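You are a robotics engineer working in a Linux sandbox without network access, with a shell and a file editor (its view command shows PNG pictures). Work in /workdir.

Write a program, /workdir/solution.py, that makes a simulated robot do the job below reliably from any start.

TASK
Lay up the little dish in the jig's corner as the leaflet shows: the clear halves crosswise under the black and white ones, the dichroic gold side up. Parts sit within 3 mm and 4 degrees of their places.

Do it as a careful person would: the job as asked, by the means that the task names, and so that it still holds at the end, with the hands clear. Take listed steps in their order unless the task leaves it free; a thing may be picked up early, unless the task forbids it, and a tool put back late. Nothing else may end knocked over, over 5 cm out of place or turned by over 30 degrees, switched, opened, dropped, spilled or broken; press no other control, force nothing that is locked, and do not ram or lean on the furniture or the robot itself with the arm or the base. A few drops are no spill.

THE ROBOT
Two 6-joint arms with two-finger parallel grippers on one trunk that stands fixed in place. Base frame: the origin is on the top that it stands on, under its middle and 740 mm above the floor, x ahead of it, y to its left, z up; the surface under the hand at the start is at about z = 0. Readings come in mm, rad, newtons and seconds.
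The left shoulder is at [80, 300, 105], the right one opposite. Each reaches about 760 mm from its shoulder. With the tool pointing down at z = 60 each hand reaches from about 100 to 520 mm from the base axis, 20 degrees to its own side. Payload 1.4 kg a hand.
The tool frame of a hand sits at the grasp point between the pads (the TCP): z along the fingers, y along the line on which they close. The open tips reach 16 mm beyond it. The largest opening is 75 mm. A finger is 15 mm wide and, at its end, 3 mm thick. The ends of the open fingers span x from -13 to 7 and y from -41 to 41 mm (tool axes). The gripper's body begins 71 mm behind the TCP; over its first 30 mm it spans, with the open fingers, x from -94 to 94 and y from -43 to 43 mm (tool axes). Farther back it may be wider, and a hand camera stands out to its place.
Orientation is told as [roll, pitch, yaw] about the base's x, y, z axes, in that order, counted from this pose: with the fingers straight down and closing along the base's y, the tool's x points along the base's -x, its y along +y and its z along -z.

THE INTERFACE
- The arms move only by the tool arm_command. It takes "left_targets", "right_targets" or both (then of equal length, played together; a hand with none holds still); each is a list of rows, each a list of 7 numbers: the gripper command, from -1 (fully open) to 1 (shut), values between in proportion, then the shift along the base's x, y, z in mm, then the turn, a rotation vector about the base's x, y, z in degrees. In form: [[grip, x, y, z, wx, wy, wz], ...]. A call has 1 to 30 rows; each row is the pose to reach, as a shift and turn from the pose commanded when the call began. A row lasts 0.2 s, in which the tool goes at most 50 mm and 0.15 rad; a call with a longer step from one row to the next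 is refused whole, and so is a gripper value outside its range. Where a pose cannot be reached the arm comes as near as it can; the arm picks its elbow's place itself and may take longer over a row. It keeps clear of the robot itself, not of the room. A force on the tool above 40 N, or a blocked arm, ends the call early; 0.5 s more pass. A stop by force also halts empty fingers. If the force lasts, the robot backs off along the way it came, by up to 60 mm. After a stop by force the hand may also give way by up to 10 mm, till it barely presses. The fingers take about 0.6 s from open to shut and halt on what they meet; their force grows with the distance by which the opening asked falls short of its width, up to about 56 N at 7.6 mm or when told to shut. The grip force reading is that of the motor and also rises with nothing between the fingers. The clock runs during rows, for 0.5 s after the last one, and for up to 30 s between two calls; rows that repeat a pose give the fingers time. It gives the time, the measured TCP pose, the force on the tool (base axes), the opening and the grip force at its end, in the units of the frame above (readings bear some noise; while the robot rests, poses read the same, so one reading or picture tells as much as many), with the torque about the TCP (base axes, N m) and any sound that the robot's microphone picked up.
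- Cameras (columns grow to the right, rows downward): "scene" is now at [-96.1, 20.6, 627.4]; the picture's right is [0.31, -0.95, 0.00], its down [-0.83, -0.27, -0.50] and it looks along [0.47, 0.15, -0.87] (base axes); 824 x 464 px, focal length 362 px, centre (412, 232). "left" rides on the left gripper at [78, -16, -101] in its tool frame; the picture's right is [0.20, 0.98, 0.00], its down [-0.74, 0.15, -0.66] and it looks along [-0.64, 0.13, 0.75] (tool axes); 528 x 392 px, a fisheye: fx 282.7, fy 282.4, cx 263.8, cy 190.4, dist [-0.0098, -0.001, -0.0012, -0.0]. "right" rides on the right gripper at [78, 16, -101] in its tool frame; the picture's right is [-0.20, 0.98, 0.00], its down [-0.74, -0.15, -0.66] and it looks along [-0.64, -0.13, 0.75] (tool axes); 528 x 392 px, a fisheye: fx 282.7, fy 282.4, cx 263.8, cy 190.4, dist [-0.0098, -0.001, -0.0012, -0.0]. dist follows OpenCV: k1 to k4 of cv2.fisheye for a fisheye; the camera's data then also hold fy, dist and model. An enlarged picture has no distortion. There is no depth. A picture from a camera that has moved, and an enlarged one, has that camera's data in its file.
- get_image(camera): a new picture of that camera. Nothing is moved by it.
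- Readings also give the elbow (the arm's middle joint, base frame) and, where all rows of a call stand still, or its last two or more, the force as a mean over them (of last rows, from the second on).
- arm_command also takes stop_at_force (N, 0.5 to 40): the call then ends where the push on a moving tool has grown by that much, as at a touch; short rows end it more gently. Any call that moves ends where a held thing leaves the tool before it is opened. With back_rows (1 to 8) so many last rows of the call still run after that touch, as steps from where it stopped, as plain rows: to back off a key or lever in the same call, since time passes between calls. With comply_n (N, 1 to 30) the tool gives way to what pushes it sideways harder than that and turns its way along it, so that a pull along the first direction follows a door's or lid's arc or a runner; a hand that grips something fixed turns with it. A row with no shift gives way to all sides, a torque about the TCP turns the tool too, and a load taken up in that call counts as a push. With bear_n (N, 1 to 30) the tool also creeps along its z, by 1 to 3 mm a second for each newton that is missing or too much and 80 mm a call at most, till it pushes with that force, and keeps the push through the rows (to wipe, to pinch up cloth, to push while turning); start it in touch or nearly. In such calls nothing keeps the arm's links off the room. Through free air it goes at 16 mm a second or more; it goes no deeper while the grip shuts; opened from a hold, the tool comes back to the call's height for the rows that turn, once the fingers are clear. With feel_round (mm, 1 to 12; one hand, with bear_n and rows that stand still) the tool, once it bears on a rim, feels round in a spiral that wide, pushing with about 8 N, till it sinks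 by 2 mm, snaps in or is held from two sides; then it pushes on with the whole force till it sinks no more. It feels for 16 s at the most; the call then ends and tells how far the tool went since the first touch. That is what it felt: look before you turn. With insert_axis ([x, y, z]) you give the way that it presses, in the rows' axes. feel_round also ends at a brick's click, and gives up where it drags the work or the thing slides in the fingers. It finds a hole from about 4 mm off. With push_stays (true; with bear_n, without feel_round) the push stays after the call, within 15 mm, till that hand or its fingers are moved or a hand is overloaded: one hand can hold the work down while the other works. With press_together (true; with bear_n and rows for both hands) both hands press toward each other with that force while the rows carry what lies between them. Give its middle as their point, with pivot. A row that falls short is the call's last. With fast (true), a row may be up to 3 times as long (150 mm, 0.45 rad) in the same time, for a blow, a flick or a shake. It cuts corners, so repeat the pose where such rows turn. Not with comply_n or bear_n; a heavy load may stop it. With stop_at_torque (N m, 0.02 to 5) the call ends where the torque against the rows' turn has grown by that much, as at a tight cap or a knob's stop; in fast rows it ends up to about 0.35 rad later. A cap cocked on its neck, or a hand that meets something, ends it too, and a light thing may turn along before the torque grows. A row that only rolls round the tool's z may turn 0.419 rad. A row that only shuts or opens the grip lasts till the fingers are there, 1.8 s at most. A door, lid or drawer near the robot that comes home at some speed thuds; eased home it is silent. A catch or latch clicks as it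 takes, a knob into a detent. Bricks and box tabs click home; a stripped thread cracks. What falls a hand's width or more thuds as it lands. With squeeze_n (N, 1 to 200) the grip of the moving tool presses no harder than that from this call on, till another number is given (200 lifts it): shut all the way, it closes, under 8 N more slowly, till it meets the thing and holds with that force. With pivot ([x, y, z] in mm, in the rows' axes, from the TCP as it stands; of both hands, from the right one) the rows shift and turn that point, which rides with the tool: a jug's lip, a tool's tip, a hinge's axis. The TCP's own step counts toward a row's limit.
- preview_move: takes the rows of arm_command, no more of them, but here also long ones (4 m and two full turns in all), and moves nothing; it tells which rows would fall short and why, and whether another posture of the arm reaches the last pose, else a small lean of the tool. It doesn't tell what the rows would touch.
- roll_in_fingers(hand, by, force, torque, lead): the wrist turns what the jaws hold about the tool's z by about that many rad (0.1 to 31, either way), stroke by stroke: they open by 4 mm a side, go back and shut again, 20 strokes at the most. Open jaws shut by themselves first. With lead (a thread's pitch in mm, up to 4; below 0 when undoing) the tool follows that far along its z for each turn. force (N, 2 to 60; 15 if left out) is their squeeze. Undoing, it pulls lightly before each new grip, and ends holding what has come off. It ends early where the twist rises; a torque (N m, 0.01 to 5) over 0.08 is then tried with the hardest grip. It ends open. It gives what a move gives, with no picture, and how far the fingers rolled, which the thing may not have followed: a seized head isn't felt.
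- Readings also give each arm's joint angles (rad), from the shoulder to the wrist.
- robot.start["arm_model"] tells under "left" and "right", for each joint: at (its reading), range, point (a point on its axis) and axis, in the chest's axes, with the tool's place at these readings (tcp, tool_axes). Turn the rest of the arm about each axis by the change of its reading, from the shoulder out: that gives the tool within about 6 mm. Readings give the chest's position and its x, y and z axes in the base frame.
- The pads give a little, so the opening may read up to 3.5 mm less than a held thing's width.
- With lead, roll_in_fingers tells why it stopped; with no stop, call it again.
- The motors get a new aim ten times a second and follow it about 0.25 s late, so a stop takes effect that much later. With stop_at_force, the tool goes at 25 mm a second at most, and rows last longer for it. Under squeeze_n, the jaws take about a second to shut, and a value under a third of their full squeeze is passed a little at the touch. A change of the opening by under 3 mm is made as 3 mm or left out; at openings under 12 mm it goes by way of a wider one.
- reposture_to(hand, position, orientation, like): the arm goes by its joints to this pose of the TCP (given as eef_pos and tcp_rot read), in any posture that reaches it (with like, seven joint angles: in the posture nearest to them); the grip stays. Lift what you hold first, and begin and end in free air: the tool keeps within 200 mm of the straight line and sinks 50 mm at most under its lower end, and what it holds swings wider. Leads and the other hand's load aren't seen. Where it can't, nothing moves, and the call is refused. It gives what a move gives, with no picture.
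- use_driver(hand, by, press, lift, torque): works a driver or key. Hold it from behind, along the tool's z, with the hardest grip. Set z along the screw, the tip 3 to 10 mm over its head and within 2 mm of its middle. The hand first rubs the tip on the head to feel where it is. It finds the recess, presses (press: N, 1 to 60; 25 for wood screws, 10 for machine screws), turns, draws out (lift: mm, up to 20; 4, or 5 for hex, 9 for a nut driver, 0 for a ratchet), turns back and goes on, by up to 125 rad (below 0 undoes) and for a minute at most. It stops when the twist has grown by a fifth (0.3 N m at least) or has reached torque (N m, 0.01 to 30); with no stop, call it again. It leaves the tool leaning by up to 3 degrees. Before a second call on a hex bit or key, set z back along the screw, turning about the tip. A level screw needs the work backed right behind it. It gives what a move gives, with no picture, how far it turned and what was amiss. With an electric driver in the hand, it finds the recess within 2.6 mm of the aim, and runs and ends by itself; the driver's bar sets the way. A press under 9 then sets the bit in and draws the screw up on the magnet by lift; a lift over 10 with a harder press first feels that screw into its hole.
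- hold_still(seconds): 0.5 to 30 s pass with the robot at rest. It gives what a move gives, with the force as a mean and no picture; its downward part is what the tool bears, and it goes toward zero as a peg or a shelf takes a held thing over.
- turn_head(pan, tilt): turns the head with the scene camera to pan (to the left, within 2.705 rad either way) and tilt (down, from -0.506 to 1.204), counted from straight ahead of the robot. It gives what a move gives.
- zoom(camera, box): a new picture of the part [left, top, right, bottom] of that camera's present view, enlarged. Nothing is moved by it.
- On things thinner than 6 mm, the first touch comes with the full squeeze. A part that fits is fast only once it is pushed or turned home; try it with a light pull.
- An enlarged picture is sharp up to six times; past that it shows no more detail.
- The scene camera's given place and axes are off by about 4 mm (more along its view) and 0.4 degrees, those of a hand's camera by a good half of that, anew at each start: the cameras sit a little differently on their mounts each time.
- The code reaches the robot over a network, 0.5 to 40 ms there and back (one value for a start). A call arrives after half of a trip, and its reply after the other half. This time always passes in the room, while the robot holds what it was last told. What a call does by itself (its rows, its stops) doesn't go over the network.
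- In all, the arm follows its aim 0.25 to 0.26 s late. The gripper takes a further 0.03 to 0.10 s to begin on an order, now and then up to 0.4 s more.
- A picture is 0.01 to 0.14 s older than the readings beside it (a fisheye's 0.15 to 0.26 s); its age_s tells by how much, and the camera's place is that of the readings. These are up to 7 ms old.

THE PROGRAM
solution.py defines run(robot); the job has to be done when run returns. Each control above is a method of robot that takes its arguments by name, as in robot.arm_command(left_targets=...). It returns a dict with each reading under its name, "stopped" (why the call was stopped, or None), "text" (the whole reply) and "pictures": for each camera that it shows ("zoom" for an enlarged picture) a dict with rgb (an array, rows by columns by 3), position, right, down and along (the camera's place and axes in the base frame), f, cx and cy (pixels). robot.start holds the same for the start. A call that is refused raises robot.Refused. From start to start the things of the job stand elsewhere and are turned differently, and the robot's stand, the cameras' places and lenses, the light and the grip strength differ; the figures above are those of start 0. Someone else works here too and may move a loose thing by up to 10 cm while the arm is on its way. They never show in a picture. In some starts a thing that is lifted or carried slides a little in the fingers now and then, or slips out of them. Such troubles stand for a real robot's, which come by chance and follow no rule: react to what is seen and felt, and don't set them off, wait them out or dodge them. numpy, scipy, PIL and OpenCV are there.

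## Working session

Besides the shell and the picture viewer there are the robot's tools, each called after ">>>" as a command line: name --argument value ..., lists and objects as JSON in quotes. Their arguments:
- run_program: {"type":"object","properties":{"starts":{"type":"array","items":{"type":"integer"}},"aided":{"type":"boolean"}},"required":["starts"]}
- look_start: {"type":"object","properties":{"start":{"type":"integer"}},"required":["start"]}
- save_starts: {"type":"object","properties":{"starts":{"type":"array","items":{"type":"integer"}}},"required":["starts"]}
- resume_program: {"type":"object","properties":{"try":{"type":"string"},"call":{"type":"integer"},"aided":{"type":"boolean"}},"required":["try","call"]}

Start 0 reads:
time: 0.0
left_eef_pos: [398.3, 296.4, 109.8]
left_tcp_rot: [-0.007, 0.021, -0.002]
left_contact_force: [0.0, -0.7, -0.4]
left_ft_torque: [0.04, -0.03, 0.0]
left_opening: 75.0
left_finger_force: 0.0
left_joint angles: [0.007, 0.452, 0.0, 1.333, 1.379, 1.564, 0.005]
left_elbow: [195.1, 299.0, 343.1]
right_eef_pos: [397.0, -296.7, 118.7]
right_tcp_rot: [0.003, 0.038, -0.002]
right_contact_force: [0.8, 0.7, 0.2]
right_ft_torque: [0.0, -0.01, 0.01]
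right_opening: 75.0
right_finger_force: 0.1
right_joint angles: [0.005, 0.466, 0.0, 1.281, 1.433, 1.567, 0.009]
right_elbow: [199.0, -299.0, 341.2]
chest position: [0.1, -0.1, 104.9]
chest axes: [[1.0, 0.0, 0.0], [0.0, 1.0, 0.0], [0.0, 0.0, 1.0]]
head pan, tilt: [0.312, 1.049]
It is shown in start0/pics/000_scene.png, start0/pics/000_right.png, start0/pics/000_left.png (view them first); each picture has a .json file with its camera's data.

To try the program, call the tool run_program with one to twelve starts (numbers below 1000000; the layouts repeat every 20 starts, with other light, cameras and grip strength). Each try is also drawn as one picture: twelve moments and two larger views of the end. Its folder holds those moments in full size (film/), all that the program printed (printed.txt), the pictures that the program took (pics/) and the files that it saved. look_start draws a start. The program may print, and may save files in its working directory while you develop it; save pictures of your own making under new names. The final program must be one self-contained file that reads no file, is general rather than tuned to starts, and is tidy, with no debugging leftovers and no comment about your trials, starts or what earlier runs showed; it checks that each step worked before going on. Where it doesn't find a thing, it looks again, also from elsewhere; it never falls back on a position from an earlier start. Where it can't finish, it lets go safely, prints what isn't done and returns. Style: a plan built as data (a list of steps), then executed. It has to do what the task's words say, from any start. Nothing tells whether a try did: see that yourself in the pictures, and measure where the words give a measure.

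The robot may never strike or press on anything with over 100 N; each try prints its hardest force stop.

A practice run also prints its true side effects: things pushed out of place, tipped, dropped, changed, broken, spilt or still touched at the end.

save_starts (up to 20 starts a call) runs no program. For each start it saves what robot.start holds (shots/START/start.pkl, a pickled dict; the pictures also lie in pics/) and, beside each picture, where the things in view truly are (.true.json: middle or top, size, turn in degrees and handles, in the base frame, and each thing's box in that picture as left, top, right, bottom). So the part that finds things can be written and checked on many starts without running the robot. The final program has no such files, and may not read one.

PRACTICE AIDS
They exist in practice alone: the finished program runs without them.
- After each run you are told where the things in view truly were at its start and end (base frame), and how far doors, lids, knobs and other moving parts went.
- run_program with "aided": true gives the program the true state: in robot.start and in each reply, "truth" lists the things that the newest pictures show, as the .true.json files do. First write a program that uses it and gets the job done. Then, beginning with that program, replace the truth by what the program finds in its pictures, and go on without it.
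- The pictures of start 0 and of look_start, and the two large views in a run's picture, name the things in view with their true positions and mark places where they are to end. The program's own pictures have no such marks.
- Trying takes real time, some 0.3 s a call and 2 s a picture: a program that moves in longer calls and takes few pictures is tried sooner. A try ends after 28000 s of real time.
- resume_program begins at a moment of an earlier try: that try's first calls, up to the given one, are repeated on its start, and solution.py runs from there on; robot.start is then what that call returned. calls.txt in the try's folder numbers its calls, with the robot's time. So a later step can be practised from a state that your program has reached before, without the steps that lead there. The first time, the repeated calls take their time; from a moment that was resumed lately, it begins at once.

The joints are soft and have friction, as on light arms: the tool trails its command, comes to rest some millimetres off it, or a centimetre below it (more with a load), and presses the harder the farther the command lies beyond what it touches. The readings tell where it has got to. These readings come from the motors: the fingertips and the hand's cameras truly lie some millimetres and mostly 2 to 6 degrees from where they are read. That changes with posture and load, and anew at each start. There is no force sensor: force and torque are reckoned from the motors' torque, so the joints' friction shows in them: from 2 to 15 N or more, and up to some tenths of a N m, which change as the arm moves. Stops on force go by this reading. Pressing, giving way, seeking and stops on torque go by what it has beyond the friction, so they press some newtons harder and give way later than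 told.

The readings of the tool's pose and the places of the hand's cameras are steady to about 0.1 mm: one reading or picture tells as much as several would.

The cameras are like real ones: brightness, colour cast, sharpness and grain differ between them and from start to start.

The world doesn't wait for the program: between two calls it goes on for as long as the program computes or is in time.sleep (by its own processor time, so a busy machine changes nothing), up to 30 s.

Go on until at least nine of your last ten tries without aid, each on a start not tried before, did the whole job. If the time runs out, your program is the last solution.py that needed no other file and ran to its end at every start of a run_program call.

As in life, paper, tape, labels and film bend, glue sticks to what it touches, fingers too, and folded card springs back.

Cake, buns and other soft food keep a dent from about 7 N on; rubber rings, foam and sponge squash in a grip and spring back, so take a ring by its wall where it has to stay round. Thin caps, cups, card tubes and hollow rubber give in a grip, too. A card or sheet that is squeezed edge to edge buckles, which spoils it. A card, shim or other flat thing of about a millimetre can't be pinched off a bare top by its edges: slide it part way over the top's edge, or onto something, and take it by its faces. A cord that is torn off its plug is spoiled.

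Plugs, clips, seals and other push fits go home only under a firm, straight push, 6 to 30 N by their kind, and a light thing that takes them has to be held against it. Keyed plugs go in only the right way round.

```bash
cd /workdir; ls -laR . | head -50; cat start0/pics/*.json
```

```text
.:
total 16
drwxr-xr-x  4 agent agent 4096 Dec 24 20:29 .
drwxr-xr-x 22 root  root  4096 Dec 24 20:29 ..
drwxr-xr-x  2 agent agent 4096 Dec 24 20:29 pics
drwxr-xr-x  3 agent agent 4096 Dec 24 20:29 start0

./pics:
total 8
drwxr-xr-x 2 agent agent 4096 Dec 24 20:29 .
drwxr-xr-x 4 agent agent 4096 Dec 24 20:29 ..

./start0:
total 12
drwxr-xr-x 3 agent agent 4096 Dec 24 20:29 .
drwxr-xr-x 4 agent agent 4096 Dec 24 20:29 ..
drwxr-xr-x 2 agent agent 4096 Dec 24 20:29 pics

./start0/pics:
total 1056
drwxr-xr-x 2 agent agent   4096 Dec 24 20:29 .
drwxr-xr-x 3 agent agent   4096 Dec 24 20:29 ..
-rw-r--r-- 1 agent agent    270 Jan  1  1970 000_left.json
-rw-r--r-- 1 agent agent 240311 Jan  1  1970 000_left.png
-rw-r--r-- 1 agent agent    271 Jan  1  1970 000_right.json
-rw-r--r-- 1 agent agent 219792 Jan  1  1970 000_right.png
-rw-r--r-- 1 agent agent    194 Jan  1  1970 000_scene.json
-rw-r--r-- 1 agent agent 595653 Jan  1  1970 000_scene.png
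{"position": [321.9, 280.7, 212.6], "right": [-0.2026, 0.9793, -0.0022], "down": [0.7526, 0.157, 0.6395], "along": [0.6266, 0.1279, -0.7688], "f": 282.7, "cx": 263.8, "cy": 190.4, "fy": 282.4, "dist": [-0.0098, -0.001, -0.0012, -0.0], "model": "fisheye", "age_s": 0.184}{"position": [322.4, -280.9, 222.7], "right": [0.2048, 0.9788, -0.004], "down": [0.7628, -0.157, 0.6271], "along": [0.6132, -0.1316, -0.7788], "f": 282.7, "cx": 263.8, "cy": 190.4, "fy": 282.4, "dist": [-0.0098, -0.001, -0.0012, -0.0], "model": "fisheye", "age_s": 0.223}{"position": [-96.1, 20.6, 627.4], "right": [0.3068, -0.9518, 0.0], "down": [-0.8254, -0.2661, -0.4979], "along": [0.4739, 0.1528, -0.8672], "f": 362.4, "cx": 412.0, "cy": 232.0, "age_s": 0.127}
```

View /workdir/start0/pics/000_scene.png

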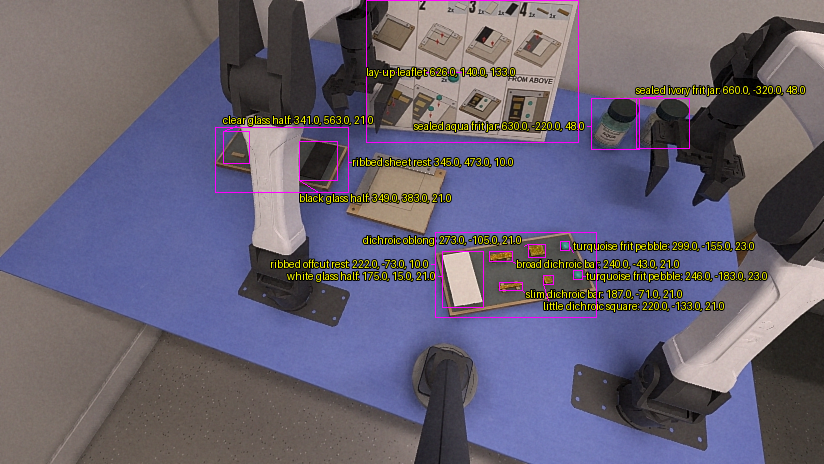

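View /workdir/start0/pics/000_right.png

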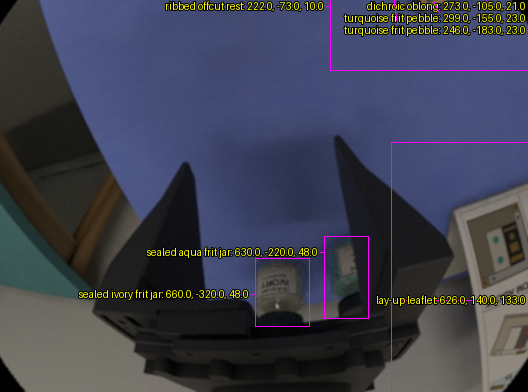

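View /workdir/start0/pics/000_left.png

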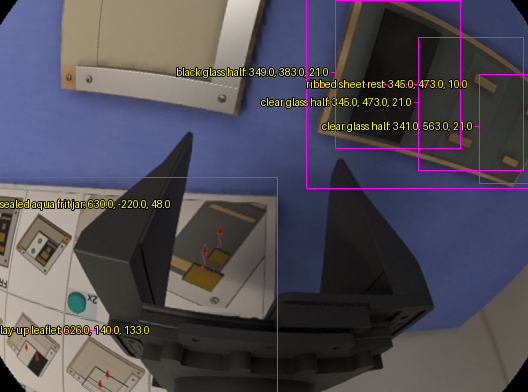

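>>> save_starts --starts '[0,1,2,3,4,5,6,7,8,9,10,11,12,13,14,15,16,17,18,19]'

```text
shots/0: start.pkl, pics/000_scene.true.json, pics/000_right.true.json, pics/000_left.true.json
shots/1: start.pkl, pics/000_scene.true.json, pics/000_right.true.json, pics/000_left.true.json
shots/2: start.pkl, pics/000_scene.true.json, pics/000_right.true.json, pics/000_left.true.json
shots/3: start.pkl, pics/000_scene.true.json, pics/000_right.true.json, pics/000_left.true.json
shots/4: start.pkl, pics/000_scene.true.json, pics/000_right.true.json, pics/000_left.true.json
shots/5: start.pkl, pics/000_scene.true.json, pics/000_right.true.json, pics/000_left.true.json
shots/6: start.pkl, pics/000_scene.true.json, pics/000_right.true.json, pics/000_left.true.json
shots/7: start.pkl, pics/000_scene.true.json, pics/000_right.true.json, pics/000_left.true.json
shots/8: start.pkl, pics/000_scene.true.json, pics/000_right.true.json, pics/000_left.true.json
shots/9: start.pkl, pics/000_scene.true.json, pics/000_right.true.json, pics/000_left.true.json
shots/10: start.pkl, pics/000_scene.true.json, pics/000_right.true.json, pics/000_left.true.json
shots/11: start.pkl, pics/000_scene.true.json, pics/000_right.true.json, pics/000_left.true.json
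shots/12: start.pkl, pics/000_scene.true.json, pics/000_right.true.json, pics/000_left.true.json
shots/13: start.pkl, pics/000_scene.true.json, pics/000_right.true.json, pics/000_left.true.json
shots/14: start.pkl, pics/000_scene.true.json, pics/000_right.true.json, pics/000_left.true.json
shots/15: start.pkl, pics/000_scene.true.json, pics/000_right.true.json, pics/000_left.true.json
shots/16: start.pkl, pics/000_scene.true.json, pics/000_right.true.json, pics/000_left.true.json
shots/17: start.pkl, pics/000_scene.true.json, pics/000_right.true.json, pics/000_left.true.json
shots/18: start.pkl, pics/000_scene.true.json, pics/000_right.true.json, pics/000_left.true.json
shots/19: start.pkl, pics/000_scene.true.json, pics/000_right.true.json, pics/000_left.true.json
```

```bash
cd /workdir; nproc; free -g; python3 -c "
import numpy, scipy, cv2, PIL, sys; print(sys.version, numpy.__version__, scipy.__version__, cv2.__version__, PIL.__version__)"; pip list 2>/dev/null
```

```text
2
               total        used        free      shared  buff/cache   available
Mem:               3           0           3           0           0           3
Swap:              0           0           0
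3.13.15 (main, Aug  5 2026, 12:25:43) [GCC 15.3.0] 2.3.5 1.16.1 4.12.0 12.3.0
```

```bash
cd /workdir; ls -R shots/0; cat shots/0/pics/000_scene.true.json; echo; python3 -c "
import pickle
s=pickle.load(open('shots/0/start.pkl','rb'))
for k,v in s.items():
    if k=='pictures':
        for c,p in v.items():
            print(c,{kk:(vv.shape if kk=='rgb' else vv) for kk,vv in p.items()})
    else: print(k,repr(v))
"
```

```text
shots/0:
pics
start.pkl

shots/0/pics:
000_left.json
000_left.png
000_left.true.json
000_right.json
000_right.png
000_right.true.json
000_scene.json
000_scene.png
000_scene.true.json
{"time_s": 0.0, "things": [{"name": "clear glass half", "centre": [341.0, 563.0, 21.0], "size": [50.0, 100.0, 3.0], "yaw": -87.0, "tilt": 0, "foot_top_z": [19.0, 22.0], "box": [223, 131, 249, 163]}, {"name": "clear glass half", "centre": [345.0, 473.0, 21.0], "size": [50.0, 100.0, 3.0], "yaw": -87.0, "tilt": 0, "foot_top_z": [19.0, 22.0]}, {"name": "black glass half", "centre": [349.0, 383.0, 21.0], "size": [50.0, 100.0, 3.0], "yaw": -87.0, "tilt": 0, "foot_top_z": [19.0, 22.0], "box": [299, 141, 337, 180]}, {"name": "white glass half", "centre": [175.0, 15.0, 21.0], "size": [50.0, 100.0, 3.0], "yaw": -62.0, "tilt": 0, "foot_top_z": [19.0, 22.0], "box": [442, 251, 483, 307]}, {"name": "broad dichroic bar", "centre": [240.0, -43.0, 21.0], "size": [42.0, 12.0, 3.0], "yaw": -62.0, "tilt": 0, "foot_top_z": [19.0, 22.0], "box": [489, 251, 512, 261]}, {"name": "slim dichroic bar", "centre": [187.0, -71.0, 21.0], "size": [42.0, 6.0, 3.0], "yaw": -62.0, "tilt": 0, "foot_top_z": [19.0, 22.0], "box": [499, 282, 522, 290]}, {"name": "dichroic oblong", "centre": [273.0, -105.0, 21.0], "size": [27.0, 21.0, 3.0], "yaw": -62.0, "tilt": 0, "foot_top_z": [19.0, 22.0], "box": [528, 244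, 545, 257]}, {"name": "little dichroic square", "centre": [220.0, -133.0, 21.0], "size": [14.0, 14.0, 3.0], "yaw": -62.0, "tilt": 0, "foot_top_z": [19.0, 22.0], "box": [543, 275, 553, 284]}, {"name": "turquoise frit pebble", "centre": [299.0, -155.0, 23.0], "size": [16.0, 16.0, 9.0], "yaw": -62.0, "tilt": 0, "foot_top_z": [19.0, 28.0], "box": [560, 241, 569, 250]}, {"name": "turquoise frit pebble", "centre": [246.0, -183.0, 23.0], "size": [16.0, 16.0, 9.0], "yaw": -62.0, "tilt": 0, "foot_top_z": [19.0, 28.0], "box": [573, 270, 582, 279]}, {"name": "ribbed sheet rest", "centre": [345.0, 473.0, 10.0], "size": [270.0, 124.0, 19.0], "yaw": -87.0, "tilt": 0, "foot_top_z": [0.0, 19.0], "box": [215, 127, 348, 192]}, {"name": "sealed aqua frit jar", "centre": [630.0, -220.0, 48.0], "size": [68.0, 68.0, 95.0], "yaw": -102.0, "tilt": 0, "foot_top_z": [0.0, 95.0], "box": [591, 98, 639, 149]}, {"name": "lay-up leaflet", "centre": [626.0, 140.0, 133.0], "size": [420.0, 193.0, 265.0], "yaw": -79.0, "tilt": 0, "foot_top_z": [0.0, 265.0], "box": [366, 0, 578, 142]}, {"name": "sealed ivory frit jar", "centre": [660.0, -320.0, 48.0], "size": [68.0, 68.0, 95.0], "yaw": -82.0, "tilt": 0, "foot_top_z": [0.0, 95.0], "box": [636, 98, 689, 148]}, {"name": "ribbed offcut rest", "centre": [222.0, -73.0, 10.0], "size": [270.0, 124.0, 19.0], "yaw": -62.0, "tilt": 0, "foot_top_z": [0.0, 19.0], "box": [435, 232, 596, 317]}]}
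stopped None
text 'time: 0.0\nleft_eef_pos: [398.3, 296.4, 109.8]\nleft_tcp_rot: [-0.007, 0.021, -0.002]\nleft_contact_force: [0.0, -0.7, -0.4]\nleft_ft_torque: [0.04, -0.03, 0.0]\nleft_opening: 75.0\nleft_finger_force: 0.0\nleft_joint angles: [0.007, 0.452, 0.0, 1.333, 1.379, 1.564, 0.005]\nleft_elbow: [195.1, 299.0, 343.1]\nright_eef_pos: [397.0, -296.7, 118.7]\nright_tcp_rot: [0.003, 0.038, -0.002]\nright_contact_force: [0.8, 0.7, 0.2]\nright_ft_torque: [0.0, -0.01, 0.01]\nright_opening: 75.0\nright_finger_force: 0.1\nright_joint angles: [0.005, 0.466, 0.0, 1.281, 1.433, 1.567, 0.009]\nright_elbow: [199.0, -299.0, 341.2]\nchest position: [0.1, -0.1, 104.9]\nchest axes: [[1.0, 0.0, 0.0], [0.0, 1.0, 0.0], [0.0, 0.0, 1.0]]\nhead pan, tilt: [0.312, 1.049]'
time 0.0
left_eef_pos [398.3, 296.4, 109.8]
left_tcp_rot [-0.007, 0.021, -0.002]
left_contact_force [0.0, -0.7, -0.4]
left_ft_torque [0.04, -0.03, 0.0]
left_opening 75.0
left_finger_force 0.0
left_joint angles [0.007, 0.452, 0.0, 1.333, 1.379, 1.564, 0.005]
left_elbow [195.1, 299.0, 343.1]
right_eef_pos [397.0, -296.7, 118.7]
right_tcp_rot [0.003, 0.038, -0.002]
right_contact_force [0.8, 0.7, 0.2]
right_ft_torque [0.0, -0.01, 0.01]
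right_opening 75.0
right_finger_force 0.1
right_joint angles [0.005, 0.466, 0.0, 1.281, 1.433, 1.567, 0.009]
right_elbow [199.0, -299.0, 341.2]
chest position [0.1, -0.1, 104.9]
chest axes [[1.0, 0.0, 0.0], [0.0, 1.0, 0.0], [0.0, 0.0, 1.0]]
head pan, tilt [0.312, 1.049]
scene {'position': array([-96.1,  20.6, 627.4]), 'right': array([ 0.3068, -0.9518,  0.    ]), 'down': array([-0.8254, -0.2661, -0.4979]), 'along': array([ 0.4739,  0.1528, -0.8672]), 'f': 362.4, 'cx': 412.0, 'cy': 232.0, 'age_s': 0.127, 'rgb': (464, 824, 3)}
right {'position': array([ 322.4, -280.9,  222.7]), 'right': array([ 0.2048,  0.9788, -0.004 ]), 'down': array([ 0.7628, -0.157 ,  0.6271]), 'along': array([ 0.6132, -0.1316, -0.7788]), 'f': 282.7, 'cx': 263.8, 'cy': 190.4, 'fy': 282.4, 'dist': array([-0.0098, -0.001 , -0.0012, -0.    ]), 'model': 'fisheye', 'age_s': 0.223, 'rgb': (392, 528, 3)}
left {'position': array([321.9, 280.7, 212.6]), 'right': array([-0.2026,  0.9793, -0.0022]), 'down': array([0.7526, 0.157 , 0.6395]), 'along': array([ 0.6266,  0.1279, -0.7688]), 'f': 282.7, 'cx': 263.8, 'cy': 190.4, 'fy': 282.4, 'dist': array([-0.0098, -0.001 , -0.0012, -0.    ]), 'model': 'fisheye', 'age_s': 0.184, 'rgb': (392, 528, 3)}
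arm_model {'left': {'at': [0.00663, 0.45204, 0.0, 1.33273, 1.37829, 1.56416, 0.00559], 'range': [[-2.58309, 3.01942], [-1.53589, 2.05949], [0.0, 0.0], [0.03491, 3.05433], [-1.53589, 1.53589], [0.03491, 3.10669], [-2.05949, 2.05949]], 'point': [[60.0, 300.0, -40.9], [80.0, 299.8, 0.0], [80.0, 299.8, 0.0], [195.3, 299.1, 237.5], [447.5, 297.4, 244.1], [485.4, 297.2, 169.3], [445.1, 297.2, 134.8]], 'axis': [[0.0, 0.0, -1.0], [0.0066, 1.0, 0.0], [0.0, 0.0, 0.0], [0.0066, 1.0, 0.0], [0.0066, 1.0, 0.0], [0.9998, -0.0066, -0.0214], [0.0215, 0.0064, 0.9997]], 'slides': [False, False, False, False, False, False, False], 'tcp': [398.3, 296.4, 4.8], 'tool_axes': [[-0.9998, 0.001, 0.0215], [0.0008, 1.0, -0.0064], [-0.0215, -0.0064, -0.9997]]}, 'right': {'at': [0.00611, 0.46583, 0.0, 1.28037, 1.43379, 1.56661, 0.00855], 'range': [[-2.58309, 3.01942], [-1.53589, 2.05949], [0.0, 0.0], [0.03491, 3.05433], [-1.53589, 1.53589], [0.03491, 3.10669], [-2.05949, 2.05949]], 'point': [[60.0, -300.0, -40.9], [80.0, -299.9, 0.0], [80.0, -299.9, 0.0], [198.6, -299.1, 235.9], [450.3, -297.6, 252.2], [486.9, -297.4, 176.8], [446.1, -297.5, 143.0]], 'axis': [[0.0, 0.0, 1.0], [-0.006, 1.0, 0.0], [0.0, 0.0, 0.0], [-0.006, 1.0, 0.0], [-0.006, 1.0, 0.0], [-0.9993, -0.006, 0.0383], [-0.0383, 0.004, -0.9993]], 'slides': [False, False, False, False, False, False, False], 'tcp': [397.1, -296.9, 13.8], 'tool_axes': [[-0.9993, 0.0025, 0.0383], [0.0027, 1.0, 0.0039], [-0.0383, 0.004, -0.9993]]}}
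```

View /workdir/shots/0/pics/000_scene.png

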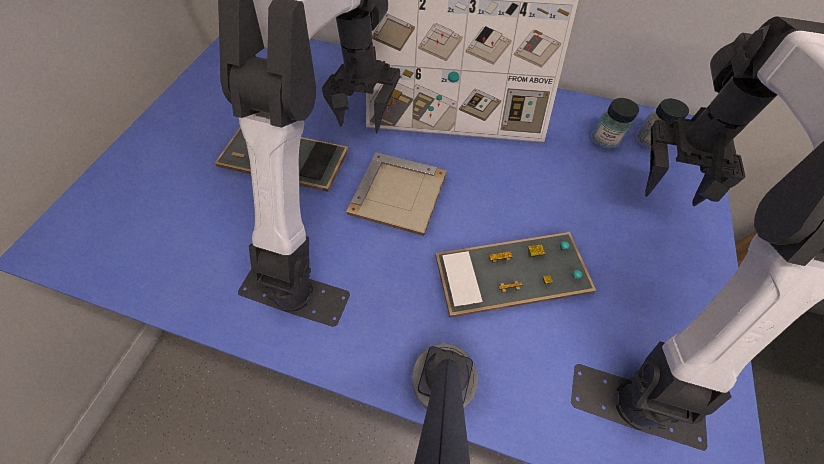

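```bash
cd /workdir; mkdir -p dev; python3 -c "
import cv2, numpy as np
for g in range(4):
    ims=[cv2.imread(f'shots/{i}/pics/000_scene.png') for i in range(g*6,min(20,g*6+6))]
    for k,im in enumerate(ims): cv2.putText(im,str(g*6+k),(10,30),0,1,(0,255,255),2)
    while len(ims)<6: ims.append(np.zeros_like(ims[0]))
    cv2.imwrite(f'dev/all{g}.png',np.vstack([np.hstack(ims[i:i+2]) for i in (0,2,4)]))
import json,pickle
for i in range(20):
    s=pickle.load(open(f'shots/{i}/start.pkl','rb'))
    print('---',i,s['head pan, tilt'],s['scene']['position'],s['scene']['f'],s['left']['f'],s['left_eef_pos'],s['right_eef_pos'])
    seen={}
    for c in ('scene','left','right'):
        for t in json.load(open(f'shots/{i}/pics/000_{c}.true.json'))['things']:
            seen[(t['name'],tuple(t['centre']))]=t
    for k,t in sorted(seen.items()): print('  ',t['name'],t['centre'],t['size'],t['yaw'],t['tilt'])
"
```

```text
Traceback (most recent call last):
  File "<string>", line 11, in <module>
    print('---',i,s['head pan, tilt'],s['scene']['position'],s['scene']['f'],s['left']['f'],s['left_eef_pos'],s['right_eef_pos'])
                                      ~^^^^^^^^^
KeyError: 'scene'
```

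View /workdir/dev/all0.png

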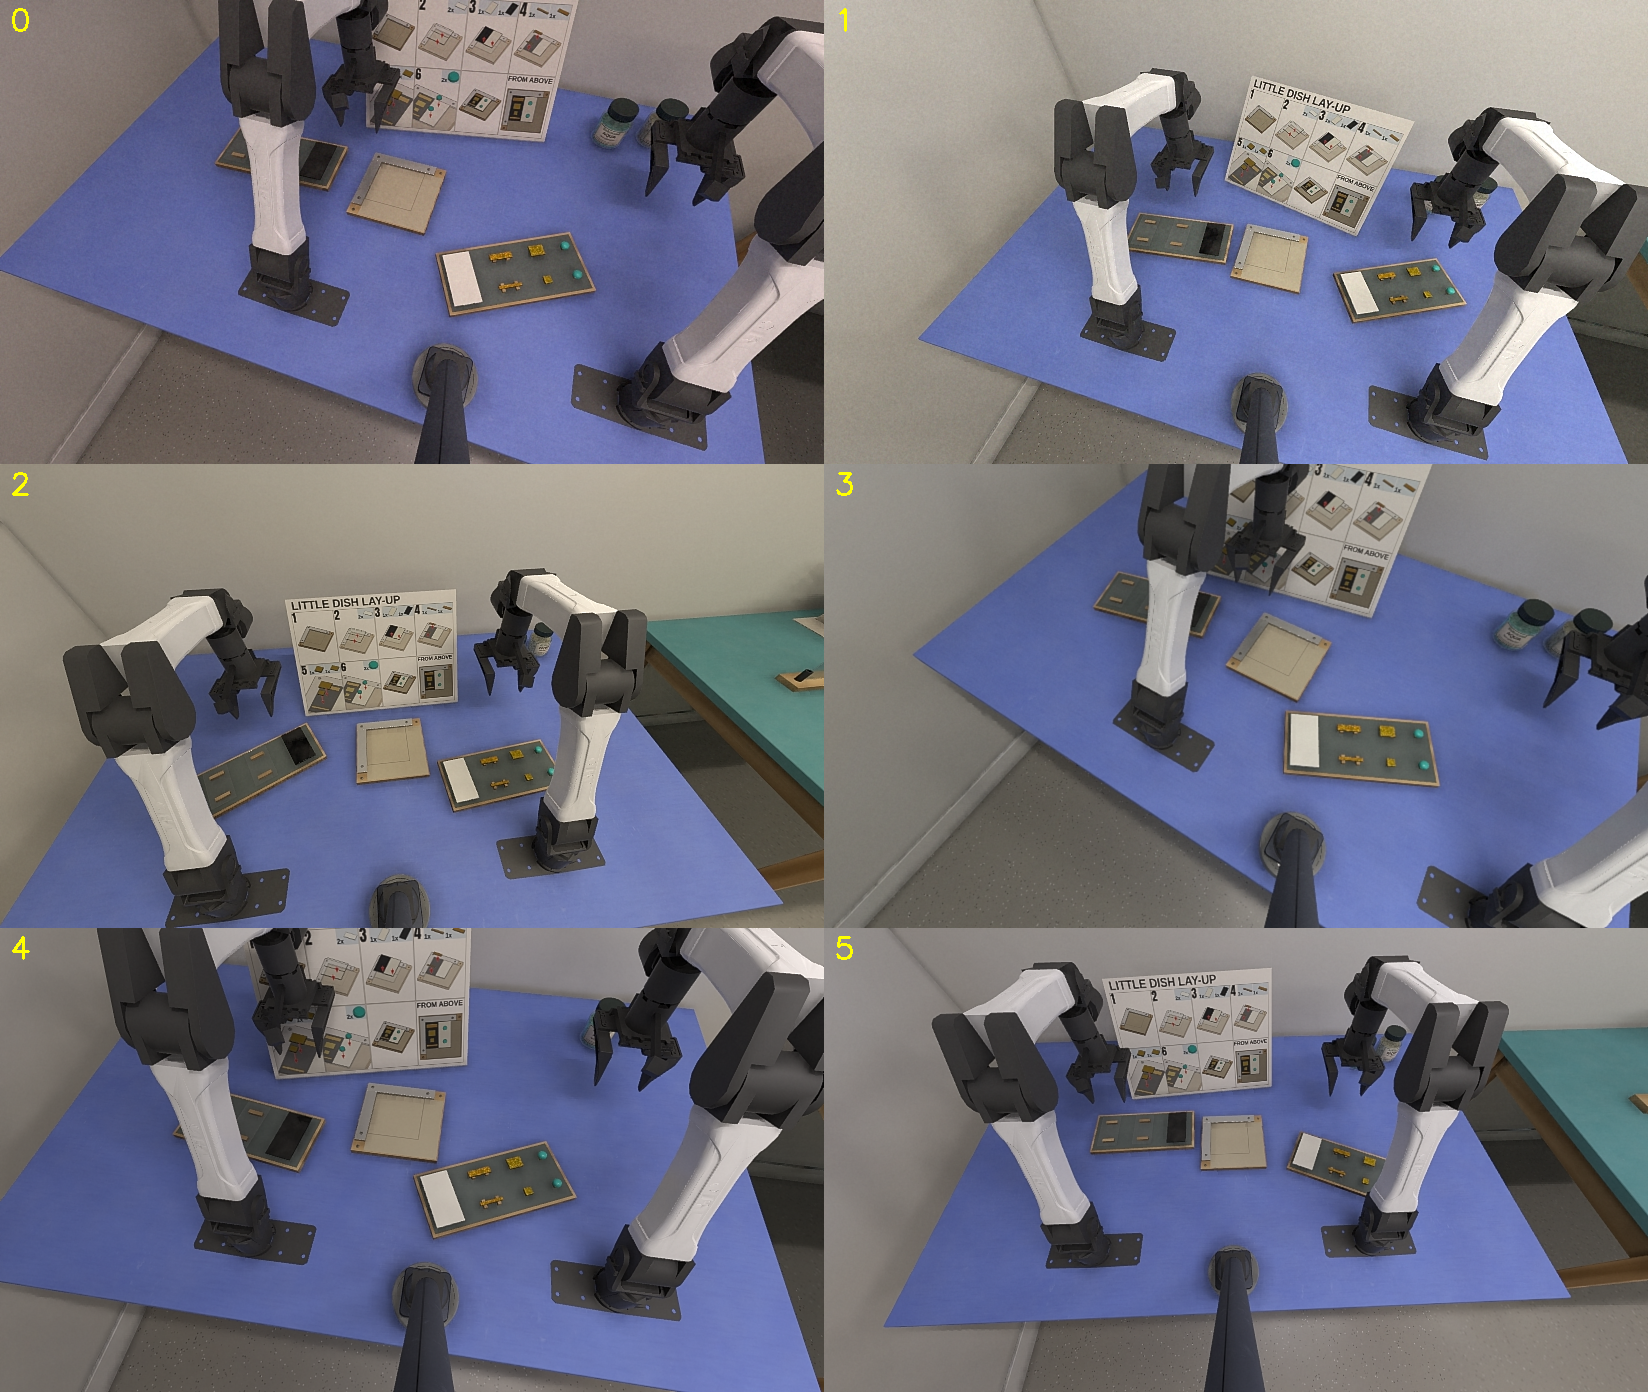

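```bash
cd /workdir; python3 -c "
import json,pickle
for i in range(20):
    s=pickle.load(open(f'shots/{i}/start.pkl','rb'))
    if i==0: print(s.keys())
    P=s['pictures']
    print('---',i,s['head pan, tilt'],P['scene']['position'],P['scene']['f'],P['left']['f'],P['right']['f'],s['left_eef_pos'],s['right_eef_pos'],P['scene']['rgb'].shape,P['left']['rgb'].shape)
    seen={}
    for c in ('scene','left','right'):
        for t in json.load(open(f'shots/{i}/pics/000_{c}.true.json'))['things']:
            seen[(t['name'],tuple(t['centre']))]=t
    for k,t in sorted(seen.items()):
        if i<3 or 'rest' in t['name'] or 'leaflet' in t['name']: print('  ',t['name'],t['centre'],t['size'],t['yaw'],t['tilt'])
"
```

```text
dict_keys(['stopped', 'text', 'time', 'left_eef_pos', 'left_tcp_rot', 'left_contact_force', 'left_ft_torque', 'left_opening', 'left_finger_force', 'left_joint angles', 'left_elbow', 'right_eef_pos', 'right_tcp_rot', 'right_contact_force', 'right_ft_torque', 'right_opening', 'right_finger_force', 'right_joint angles', 'right_elbow', 'chest position', 'chest axes', 'head pan, tilt', 'pictures', 'arm_model'])
--- 0 [0.312, 1.049] [-96.1  20.6 627.4] 362.4 282.7 282.7 [398.3, 296.4, 109.8] [397.0, -296.7, 118.7] (464, 824, 3) (392, 528, 3)
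   black glass half [349.0, 383.0, 21.0] [50.0, 100.0, 3.0] -87.0 0
   broad dichroic bar [240.0, -43.0, 21.0] [42.0, 12.0, 3.0] -62.0 0
   clear glass half [341.0, 563.0, 21.0] [50.0, 100.0, 3.0] -87.0 0
   clear glass half [345.0, 473.0, 21.0] [50.0, 100.0, 3.0] -87.0 0
   dichroic oblong [273.0, -105.0, 21.0] [27.0, 21.0, 3.0] -62.0 0
   lay-up leaflet [626.0, 140.0, 133.0] [420.0, 193.0, 265.0] -79.0 0
   little dichroic square [220.0, -133.0, 21.0] [14.0, 14.0, 3.0] -62.0 0
   ribbed offcut rest [222.0, -73.0, 10.0] [270.0, 124.0, 19.0] -62.0 0
   ribbed sheet rest [345.0, 473.0, 10.0] [270.0, 124.0, 19.0] -87.0 0
   sealed aqua frit jar [630.0, -220.0, 48.0] [68.0, 68.0, 95.0] -102.0 0
   sealed ivory frit jar [660.0, -320.0, 48.0] [68.0, 68.0, 95.0] -82.0 0
   slim dichroic bar [187.0, -71.0, 21.0] [42.0, 6.0, 3.0] -62.0 0
   turquoise frit pebble [246.0, -183.0, 23.0] [16.0, 16.0, 9.0] -62.0 0
   turquoise frit pebble [299.0, -155.0, 23.0] [16.0, 16.0, 9.0] -62.0 0
   white glass half [175.0, 15.0, 21.0] [50.0, 100.0, 3.0] -62.0 0
--- 1 [0.264, 0.908] [-86.8  19.7 637.4] 296.5 282.7 282.7 [399.1, 296.5, 116.6] [397.5, -297.1, 118.4] (464, 824, 3) (392, 528, 3)
   black glass half [337.0, 198.0, 21.0] [50.0, 100.0, 3.0] -84.0 0
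   broad dichroic bar [342.0, -234.0, 21.0] [42.0, 12.0, 3.0] -66.0 0
   clear glass half [318.0, 377.0, 21.0] [50.0, 100.0, 3.0] -84.0 0
   clear glass half [327.0, 287.0, 21.0] [50.0, 100.0, 3.0] -84.0 0
   dichroic oblong [371.0, -298.0, 21.0] [27.0, 21.0, 3.0] -66.0 0
   lay-up leaflet [607.0, 8.0, 133.0] [420.0, 193.0, 265.0] -106.0 0
   little dichroic square [316.0, -322.0, 21.0] [14.0, 14.0, 3.0] -66.0 0
   ribbed offcut rest [322.0, -263.0, 10.0] [270.0, 124.0, 19.0] -66.0 0
   ribbed sheet rest [327.0, 287.0, 10.0] [270.0, 124.0, 19.0] -84.0 0
   sealed aqua frit jar [630.0, -370.0, 48.0] [68.0, 68.0, 95.0] -102.0 0
   sealed ivory frit jar [660.0, -470.0, 48.0] [68.0, 68.0, 95.0] -82.0 0
   slim dichroic bar [287.0, -259.0, 21.0] [42.0, 6.0, 3.0] -66.0 0
   turquoise frit pebble [339.0, -373.0, 23.0] [16.0, 16.0, 9.0] -66.0 0
   turquoise frit pebble [394.0, -349.0, 23.0] [16.0, 16.0, 9.0] -66.0 0
   white glass half [281.0, -171.0, 21.0] [50.0, 100.0, 3.0] -66.0 0
--- 2 [-0.12, 0.833] [-80.7  -9.6 643.3] 301.3 282.7 282.7 [397.6, 296.5, 112.7] [395.0, -296.7, 121.5] (464, 824, 3) (392, 528, 3)
   black glass half [360.0, 215.0, 21.0] [50.0, 100.0, 3.0] -62.0 0
   broad dichroic bar [263.0, -235.0, 21.0] [42.0, 12.0, 3.0] -84.0 0
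   clear glass half [275.0, 374.0, 21.0] [50.0, 100.0, 3.0] -62.0 0
   clear glass half [318.0, 295.0, 21.0] [50.0, 100.0, 3.0] -62.0 0
   dichroic oblong [271.0, -305.0, 21.0] [27.0, 21.0, 3.0] -84.0 0
   lay-up leaflet [561.0, 3.0, 133.0] [420.0, 193.0, 265.0] -90.0 0
   little dichroic square [211.0, -311.0, 21.0] [14.0, 14.0, 3.0] -84.0 0
   ribbed offcut rest [235.0, -256.0, 10.0] [270.0, 124.0, 19.0] -84.0 0
   ribbed sheet rest [318.0, 295.0, 10.0] [270.0, 124.0, 19.0] -62.0 0
   sealed aqua frit jar [630.0, -420.0, 48.0] [68.0, 68.0, 95.0] -102.0 0
   sealed ivory frit jar [660.0, -520.0, 48.0] [68.0, 68.0, 95.0] -82.0 0
   slim dichroic bar [204.0, -242.0, 21.0] [42.0, 6.0, 3.0] -84.0 0
   turquoise frit pebble [217.0, -367.0, 23.0] [16.0, 16.0, 9.0] -84.0 0
   turquoise frit pebble [277.0, -360.0, 23.0] [16.0, 16.0, 9.0] -84.0 0
   white glass half [225.0, -157.0, 21.0] [50.0, 100.0, 3.0] -84.0 0
--- 3 [0.539, 1.056] [-102.8   34.2  626.9] 361.4 282.7 282.7 [397.5, 296.7, 106.8] [398.8, -297.2, 116.8] (464, 824, 3) (392, 528, 3)
   lay-up leaflet [590.0, 283.0, 133.0] [420.0, 193.0, 265.0] -80.0 0
   ribbed offcut rest [220.0, -29.0, 10.0] [270.0, 124.0, 19.0] -64.0 0
   ribbed sheet rest [318.0, 505.0, 10.0] [270.0, 124.0, 19.0] -78.0 0
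--- 4 [0.141, 1.065] [-94.6   9.3 626.3] 372.1 282.7 282.7 [396.3, 296.7, 110.5] [397.3, -296.5, 118.4] (464, 824, 3) (392, 528, 3)
   lay-up leaflet [547.0, 196.0, 133.0] [420.0, 193.0, 265.0] -76.0 0
   ribbed offcut rest [211.0, -100.0, 10.0] [270.0, 124.0, 19.0] -66.0 0
   ribbed sheet rest [272.0, 385.0, 10.0] [270.0, 124.0, 19.0] -99.0 0
--- 5 [-0.04, 1.038] [-92.2  -2.7 628.1] 277.0 282.7 282.7 [398.3, 296.5, 116.7] [397.7, -296.3, 118.0] (464, 824, 3) (392, 528, 3)
   lay-up leaflet [610.0, 84.0, 133.0] [420.0, 193.0, 265.0] -85.0 0
   ribbed offcut rest [243.0, -290.0, 10.0] [270.0, 124.0, 19.0] -115.0 0
   ribbed sheet rest [374.0, 231.0, 10.0] [270.0, 124.0, 19.0] -88.0 0
--- 6 [-0.136, 1.052] [-93.7  -9.2 627.1] 319.4 282.7 282.7 [395.1, 296.4, 110.7] [398.0, -297.2, 118.2] (464, 824, 3) (392, 528, 3)
   lay-up leaflet [525.0, 164.0, 133.0] [420.0, 193.0, 265.0] -86.0 0
   ribbed offcut rest [323.0, -248.0, 10.0] [270.0, 124.0, 19.0] -71.0 0
   ribbed sheet rest [243.0, 303.0, 10.0] [270.0, 124.0, 19.0] -86.0 0
--- 7 [-0.443, 1.136] [-104.8  -26.2  621.7] 309.6 282.7 282.7 [397.8, 296.8, 116.7] [187.6, -628.8, 118.1] (464, 824, 3) (392, 528, 3)
   ribbed offcut rest [291.0, -532.0, 10.0] [270.0, 124.0, 19.0] -109.0 0
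   ribbed sheet rest [186.0, -72.0, 10.0] [270.0, 124.0, 19.0] -118.0 0
--- 8 [-0.117, 0.974] [-88.6  -8.5 632.5] 326.7 282.7 282.7 [396.7, 296.4, 109.9] [397.0, -296.5, 118.7] (464, 824, 3) (392, 528, 3)
   lay-up leaflet [597.0, 154.0, 133.0] [420.0, 193.0, 265.0] -97.0 0
   ribbed offcut rest [360.0, -255.0, 10.0] [270.0, 124.0, 19.0] -74.0 0
   ribbed sheet rest [393.0, 289.0, 10.0] [270.0, 124.0, 19.0] -89.0 0
--- 9 [0.162, 1.054] [-94.1  10.8 627. ] 322.2 282.7 282.7 [397.6, 296.7, 106.1] [398.9, -296.2, 117.0] (464, 824, 3) (392, 528, 3)
   lay-up leaflet [602.0, -43.0, 133.0] [420.0, 193.0, 265.0] -100.0 0
   ribbed offcut rest [252.0, -234.0, 10.0] [270.0, 124.0, 19.0] -60.0 0
   ribbed sheet rest [294.0, 321.0, 10.0] [270.0, 124.0, 19.0] -60.0 0
--- 10 [0.466, 1.112] [-103.8   28.2  623.3] 363.7 282.7 282.7 [398.1, 296.5, 117.0] [394.9, -297.3, 119.8] (464, 824, 3) (392, 528, 3)
   lay-up leaflet [587.0, 210.0, 133.0] [420.0, 193.0, 265.0] -87.0 0
   ribbed offcut rest [188.0, -90.0, 10.0] [270.0, 124.0, 19.0] -115.0 0
   ribbed sheet rest [375.0, 447.0, 10.0] [270.0, 124.0, 19.0] -93.0 0
--- 11 [0.468, 1.079] [-101.8   29.4  625.5] 322.3 282.7 282.7 [397.1, 296.6, 110.0] [397.6, -296.9, 118.3] (464, 824, 3) (392, 528, 3)
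   lay-up leaflet [598.0, 165.0, 133.0] [420.0, 193.0, 265.0] -88.0 0
   ribbed offcut rest [277.0, -79.0, 10.0] [270.0, 124.0, 19.0] -92.0 0
   ribbed sheet rest [239.0, 456.0, 10.0] [270.0, 124.0, 19.0] -93.0 0
--- 12 [-0.089, 1.031] [-92.   -6.1 628.5] 313.3 282.7 282.7 [395.5, 296.6, 109.8] [397.7, -296.7, 117.8] (464, 824, 3) (392, 528, 3)
   lay-up leaflet [557.0, -12.0, 133.0] [420.0, 193.0, 265.0] -80.0 0
   ribbed offcut rest [316.0, -315.0, 10.0] [270.0, 124.0, 19.0] -94.0 0
   ribbed sheet rest [246.0, 270.0, 10.0] [270.0, 124.0, 19.0] -108.0 0
--- 13 [-0.555, 0.906] [-95.4 -40.  637.6] 347.2 282.7 282.7 [397.7, 296.2, 109.3] [187.6, -629.1, 117.3] (464, 824, 3) (392, 528, 3)
   ribbed offcut rest [320.0, -475.0, 10.0] [270.0, 124.0, 19.0] -80.0 0
   ribbed sheet rest [202.0, 0.0, 10.0] [270.0, 124.0, 19.0] -103.0 0
--- 14 [0.14, 1.107] [-97.5   8.8 623.6] 302.3 282.7 282.7 [396.2, 297.2, 110.1] [397.2, -296.8, 118.4] (464, 824, 3) (392, 528, 3)
   lay-up leaflet [521.0, 130.0, 133.0] [420.0, 193.0, 265.0] -87.0 0
   ribbed offcut rest [242.0, -279.0, 10.0] [270.0, 124.0, 19.0] -62.0 0
   ribbed sheet rest [271.0, 302.0, 10.0] [270.0, 124.0, 19.0] -117.0 0
--- 15 [0.108, 1.075] [-95.    7.2 625.6] 347.3 282.7 282.7 [397.8, 296.7, 103.9] [397.6, -296.5, 118.2] (464, 824, 3) (392, 528, 3)
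   lay-up leaflet [545.0, -4.0, 133.0] [420.0, 193.0, 265.0] -85.0 0
   ribbed offcut rest [218.0, -256.0, 10.0] [270.0, 124.0, 19.0] -99.0 0
   ribbed sheet rest [258.0, 259.0, 10.0] [270.0, 124.0, 19.0] -117.0 0
--- 16 [-0.658, 1.021] [-105.4  -42.2  629.3] 334.2 282.7 282.7 [397.8, 296.7, 110.5] [187.6, -628.0, 117.4] (464, 824, 3) (392, 528, 3)
   ribbed offcut rest [301.0, -507.0, 10.0] [270.0, 124.0, 19.0] -81.0 0
   ribbed sheet rest [186.0, 12.0, 10.0] [270.0, 124.0, 19.0] -103.0 0
--- 17 [0.274, 1.014] [-93.2  18.9 629.8] 331.9 282.7 282.7 [398.3, 296.3, 112.4] [397.2, -296.7, 117.7] (464, 824, 3) (392, 528, 3)
   lay-up leaflet [627.0, 180.0, 133.0] [420.0, 193.0, 265.0] -83.0 0
   ribbed offcut rest [244.0, -141.0, 10.0] [270.0, 124.0, 19.0] -99.0 0
   ribbed sheet rest [372.0, 432.0, 10.0] [270.0, 124.0, 19.0] -74.0 0
--- 18 [-0.009, 0.986] [-88.8  -0.7 631.7] 356.9 282.7 282.7 [397.0, 296.3, 110.1] [396.8, -297.0, 118.8] (464, 824, 3) (392, 528, 3)
   lay-up leaflet [611.0, 134.0, 133.0] [420.0, 193.0, 265.0] -91.0 0
   ribbed offcut rest [377.0, -217.0, 10.0] [270.0, 124.0, 19.0] -106.0 0
   ribbed sheet rest [296.0, 298.0, 10.0] [270.0, 124.0, 19.0] -65.0 0
--- 19 [0.468, 1.107] [-103.6   28.5  623.7] 289.9 282.7 282.7 [398.6, 296.4, 111.8] [397.5, -296.7, 119.0] (464, 824, 3) (392, 528, 3)
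   lay-up leaflet [558.0, 99.0, 133.0] [420.0, 193.0, 265.0] -86.0 0
   ribbed offcut rest [197.0, -108.0, 10.0] [270.0, 124.0, 19.0] -78.0 0
   ribbed sheet rest [281.0, 411.0, 10.0] [270.0, 124.0, 19.0] -108.0 0
```

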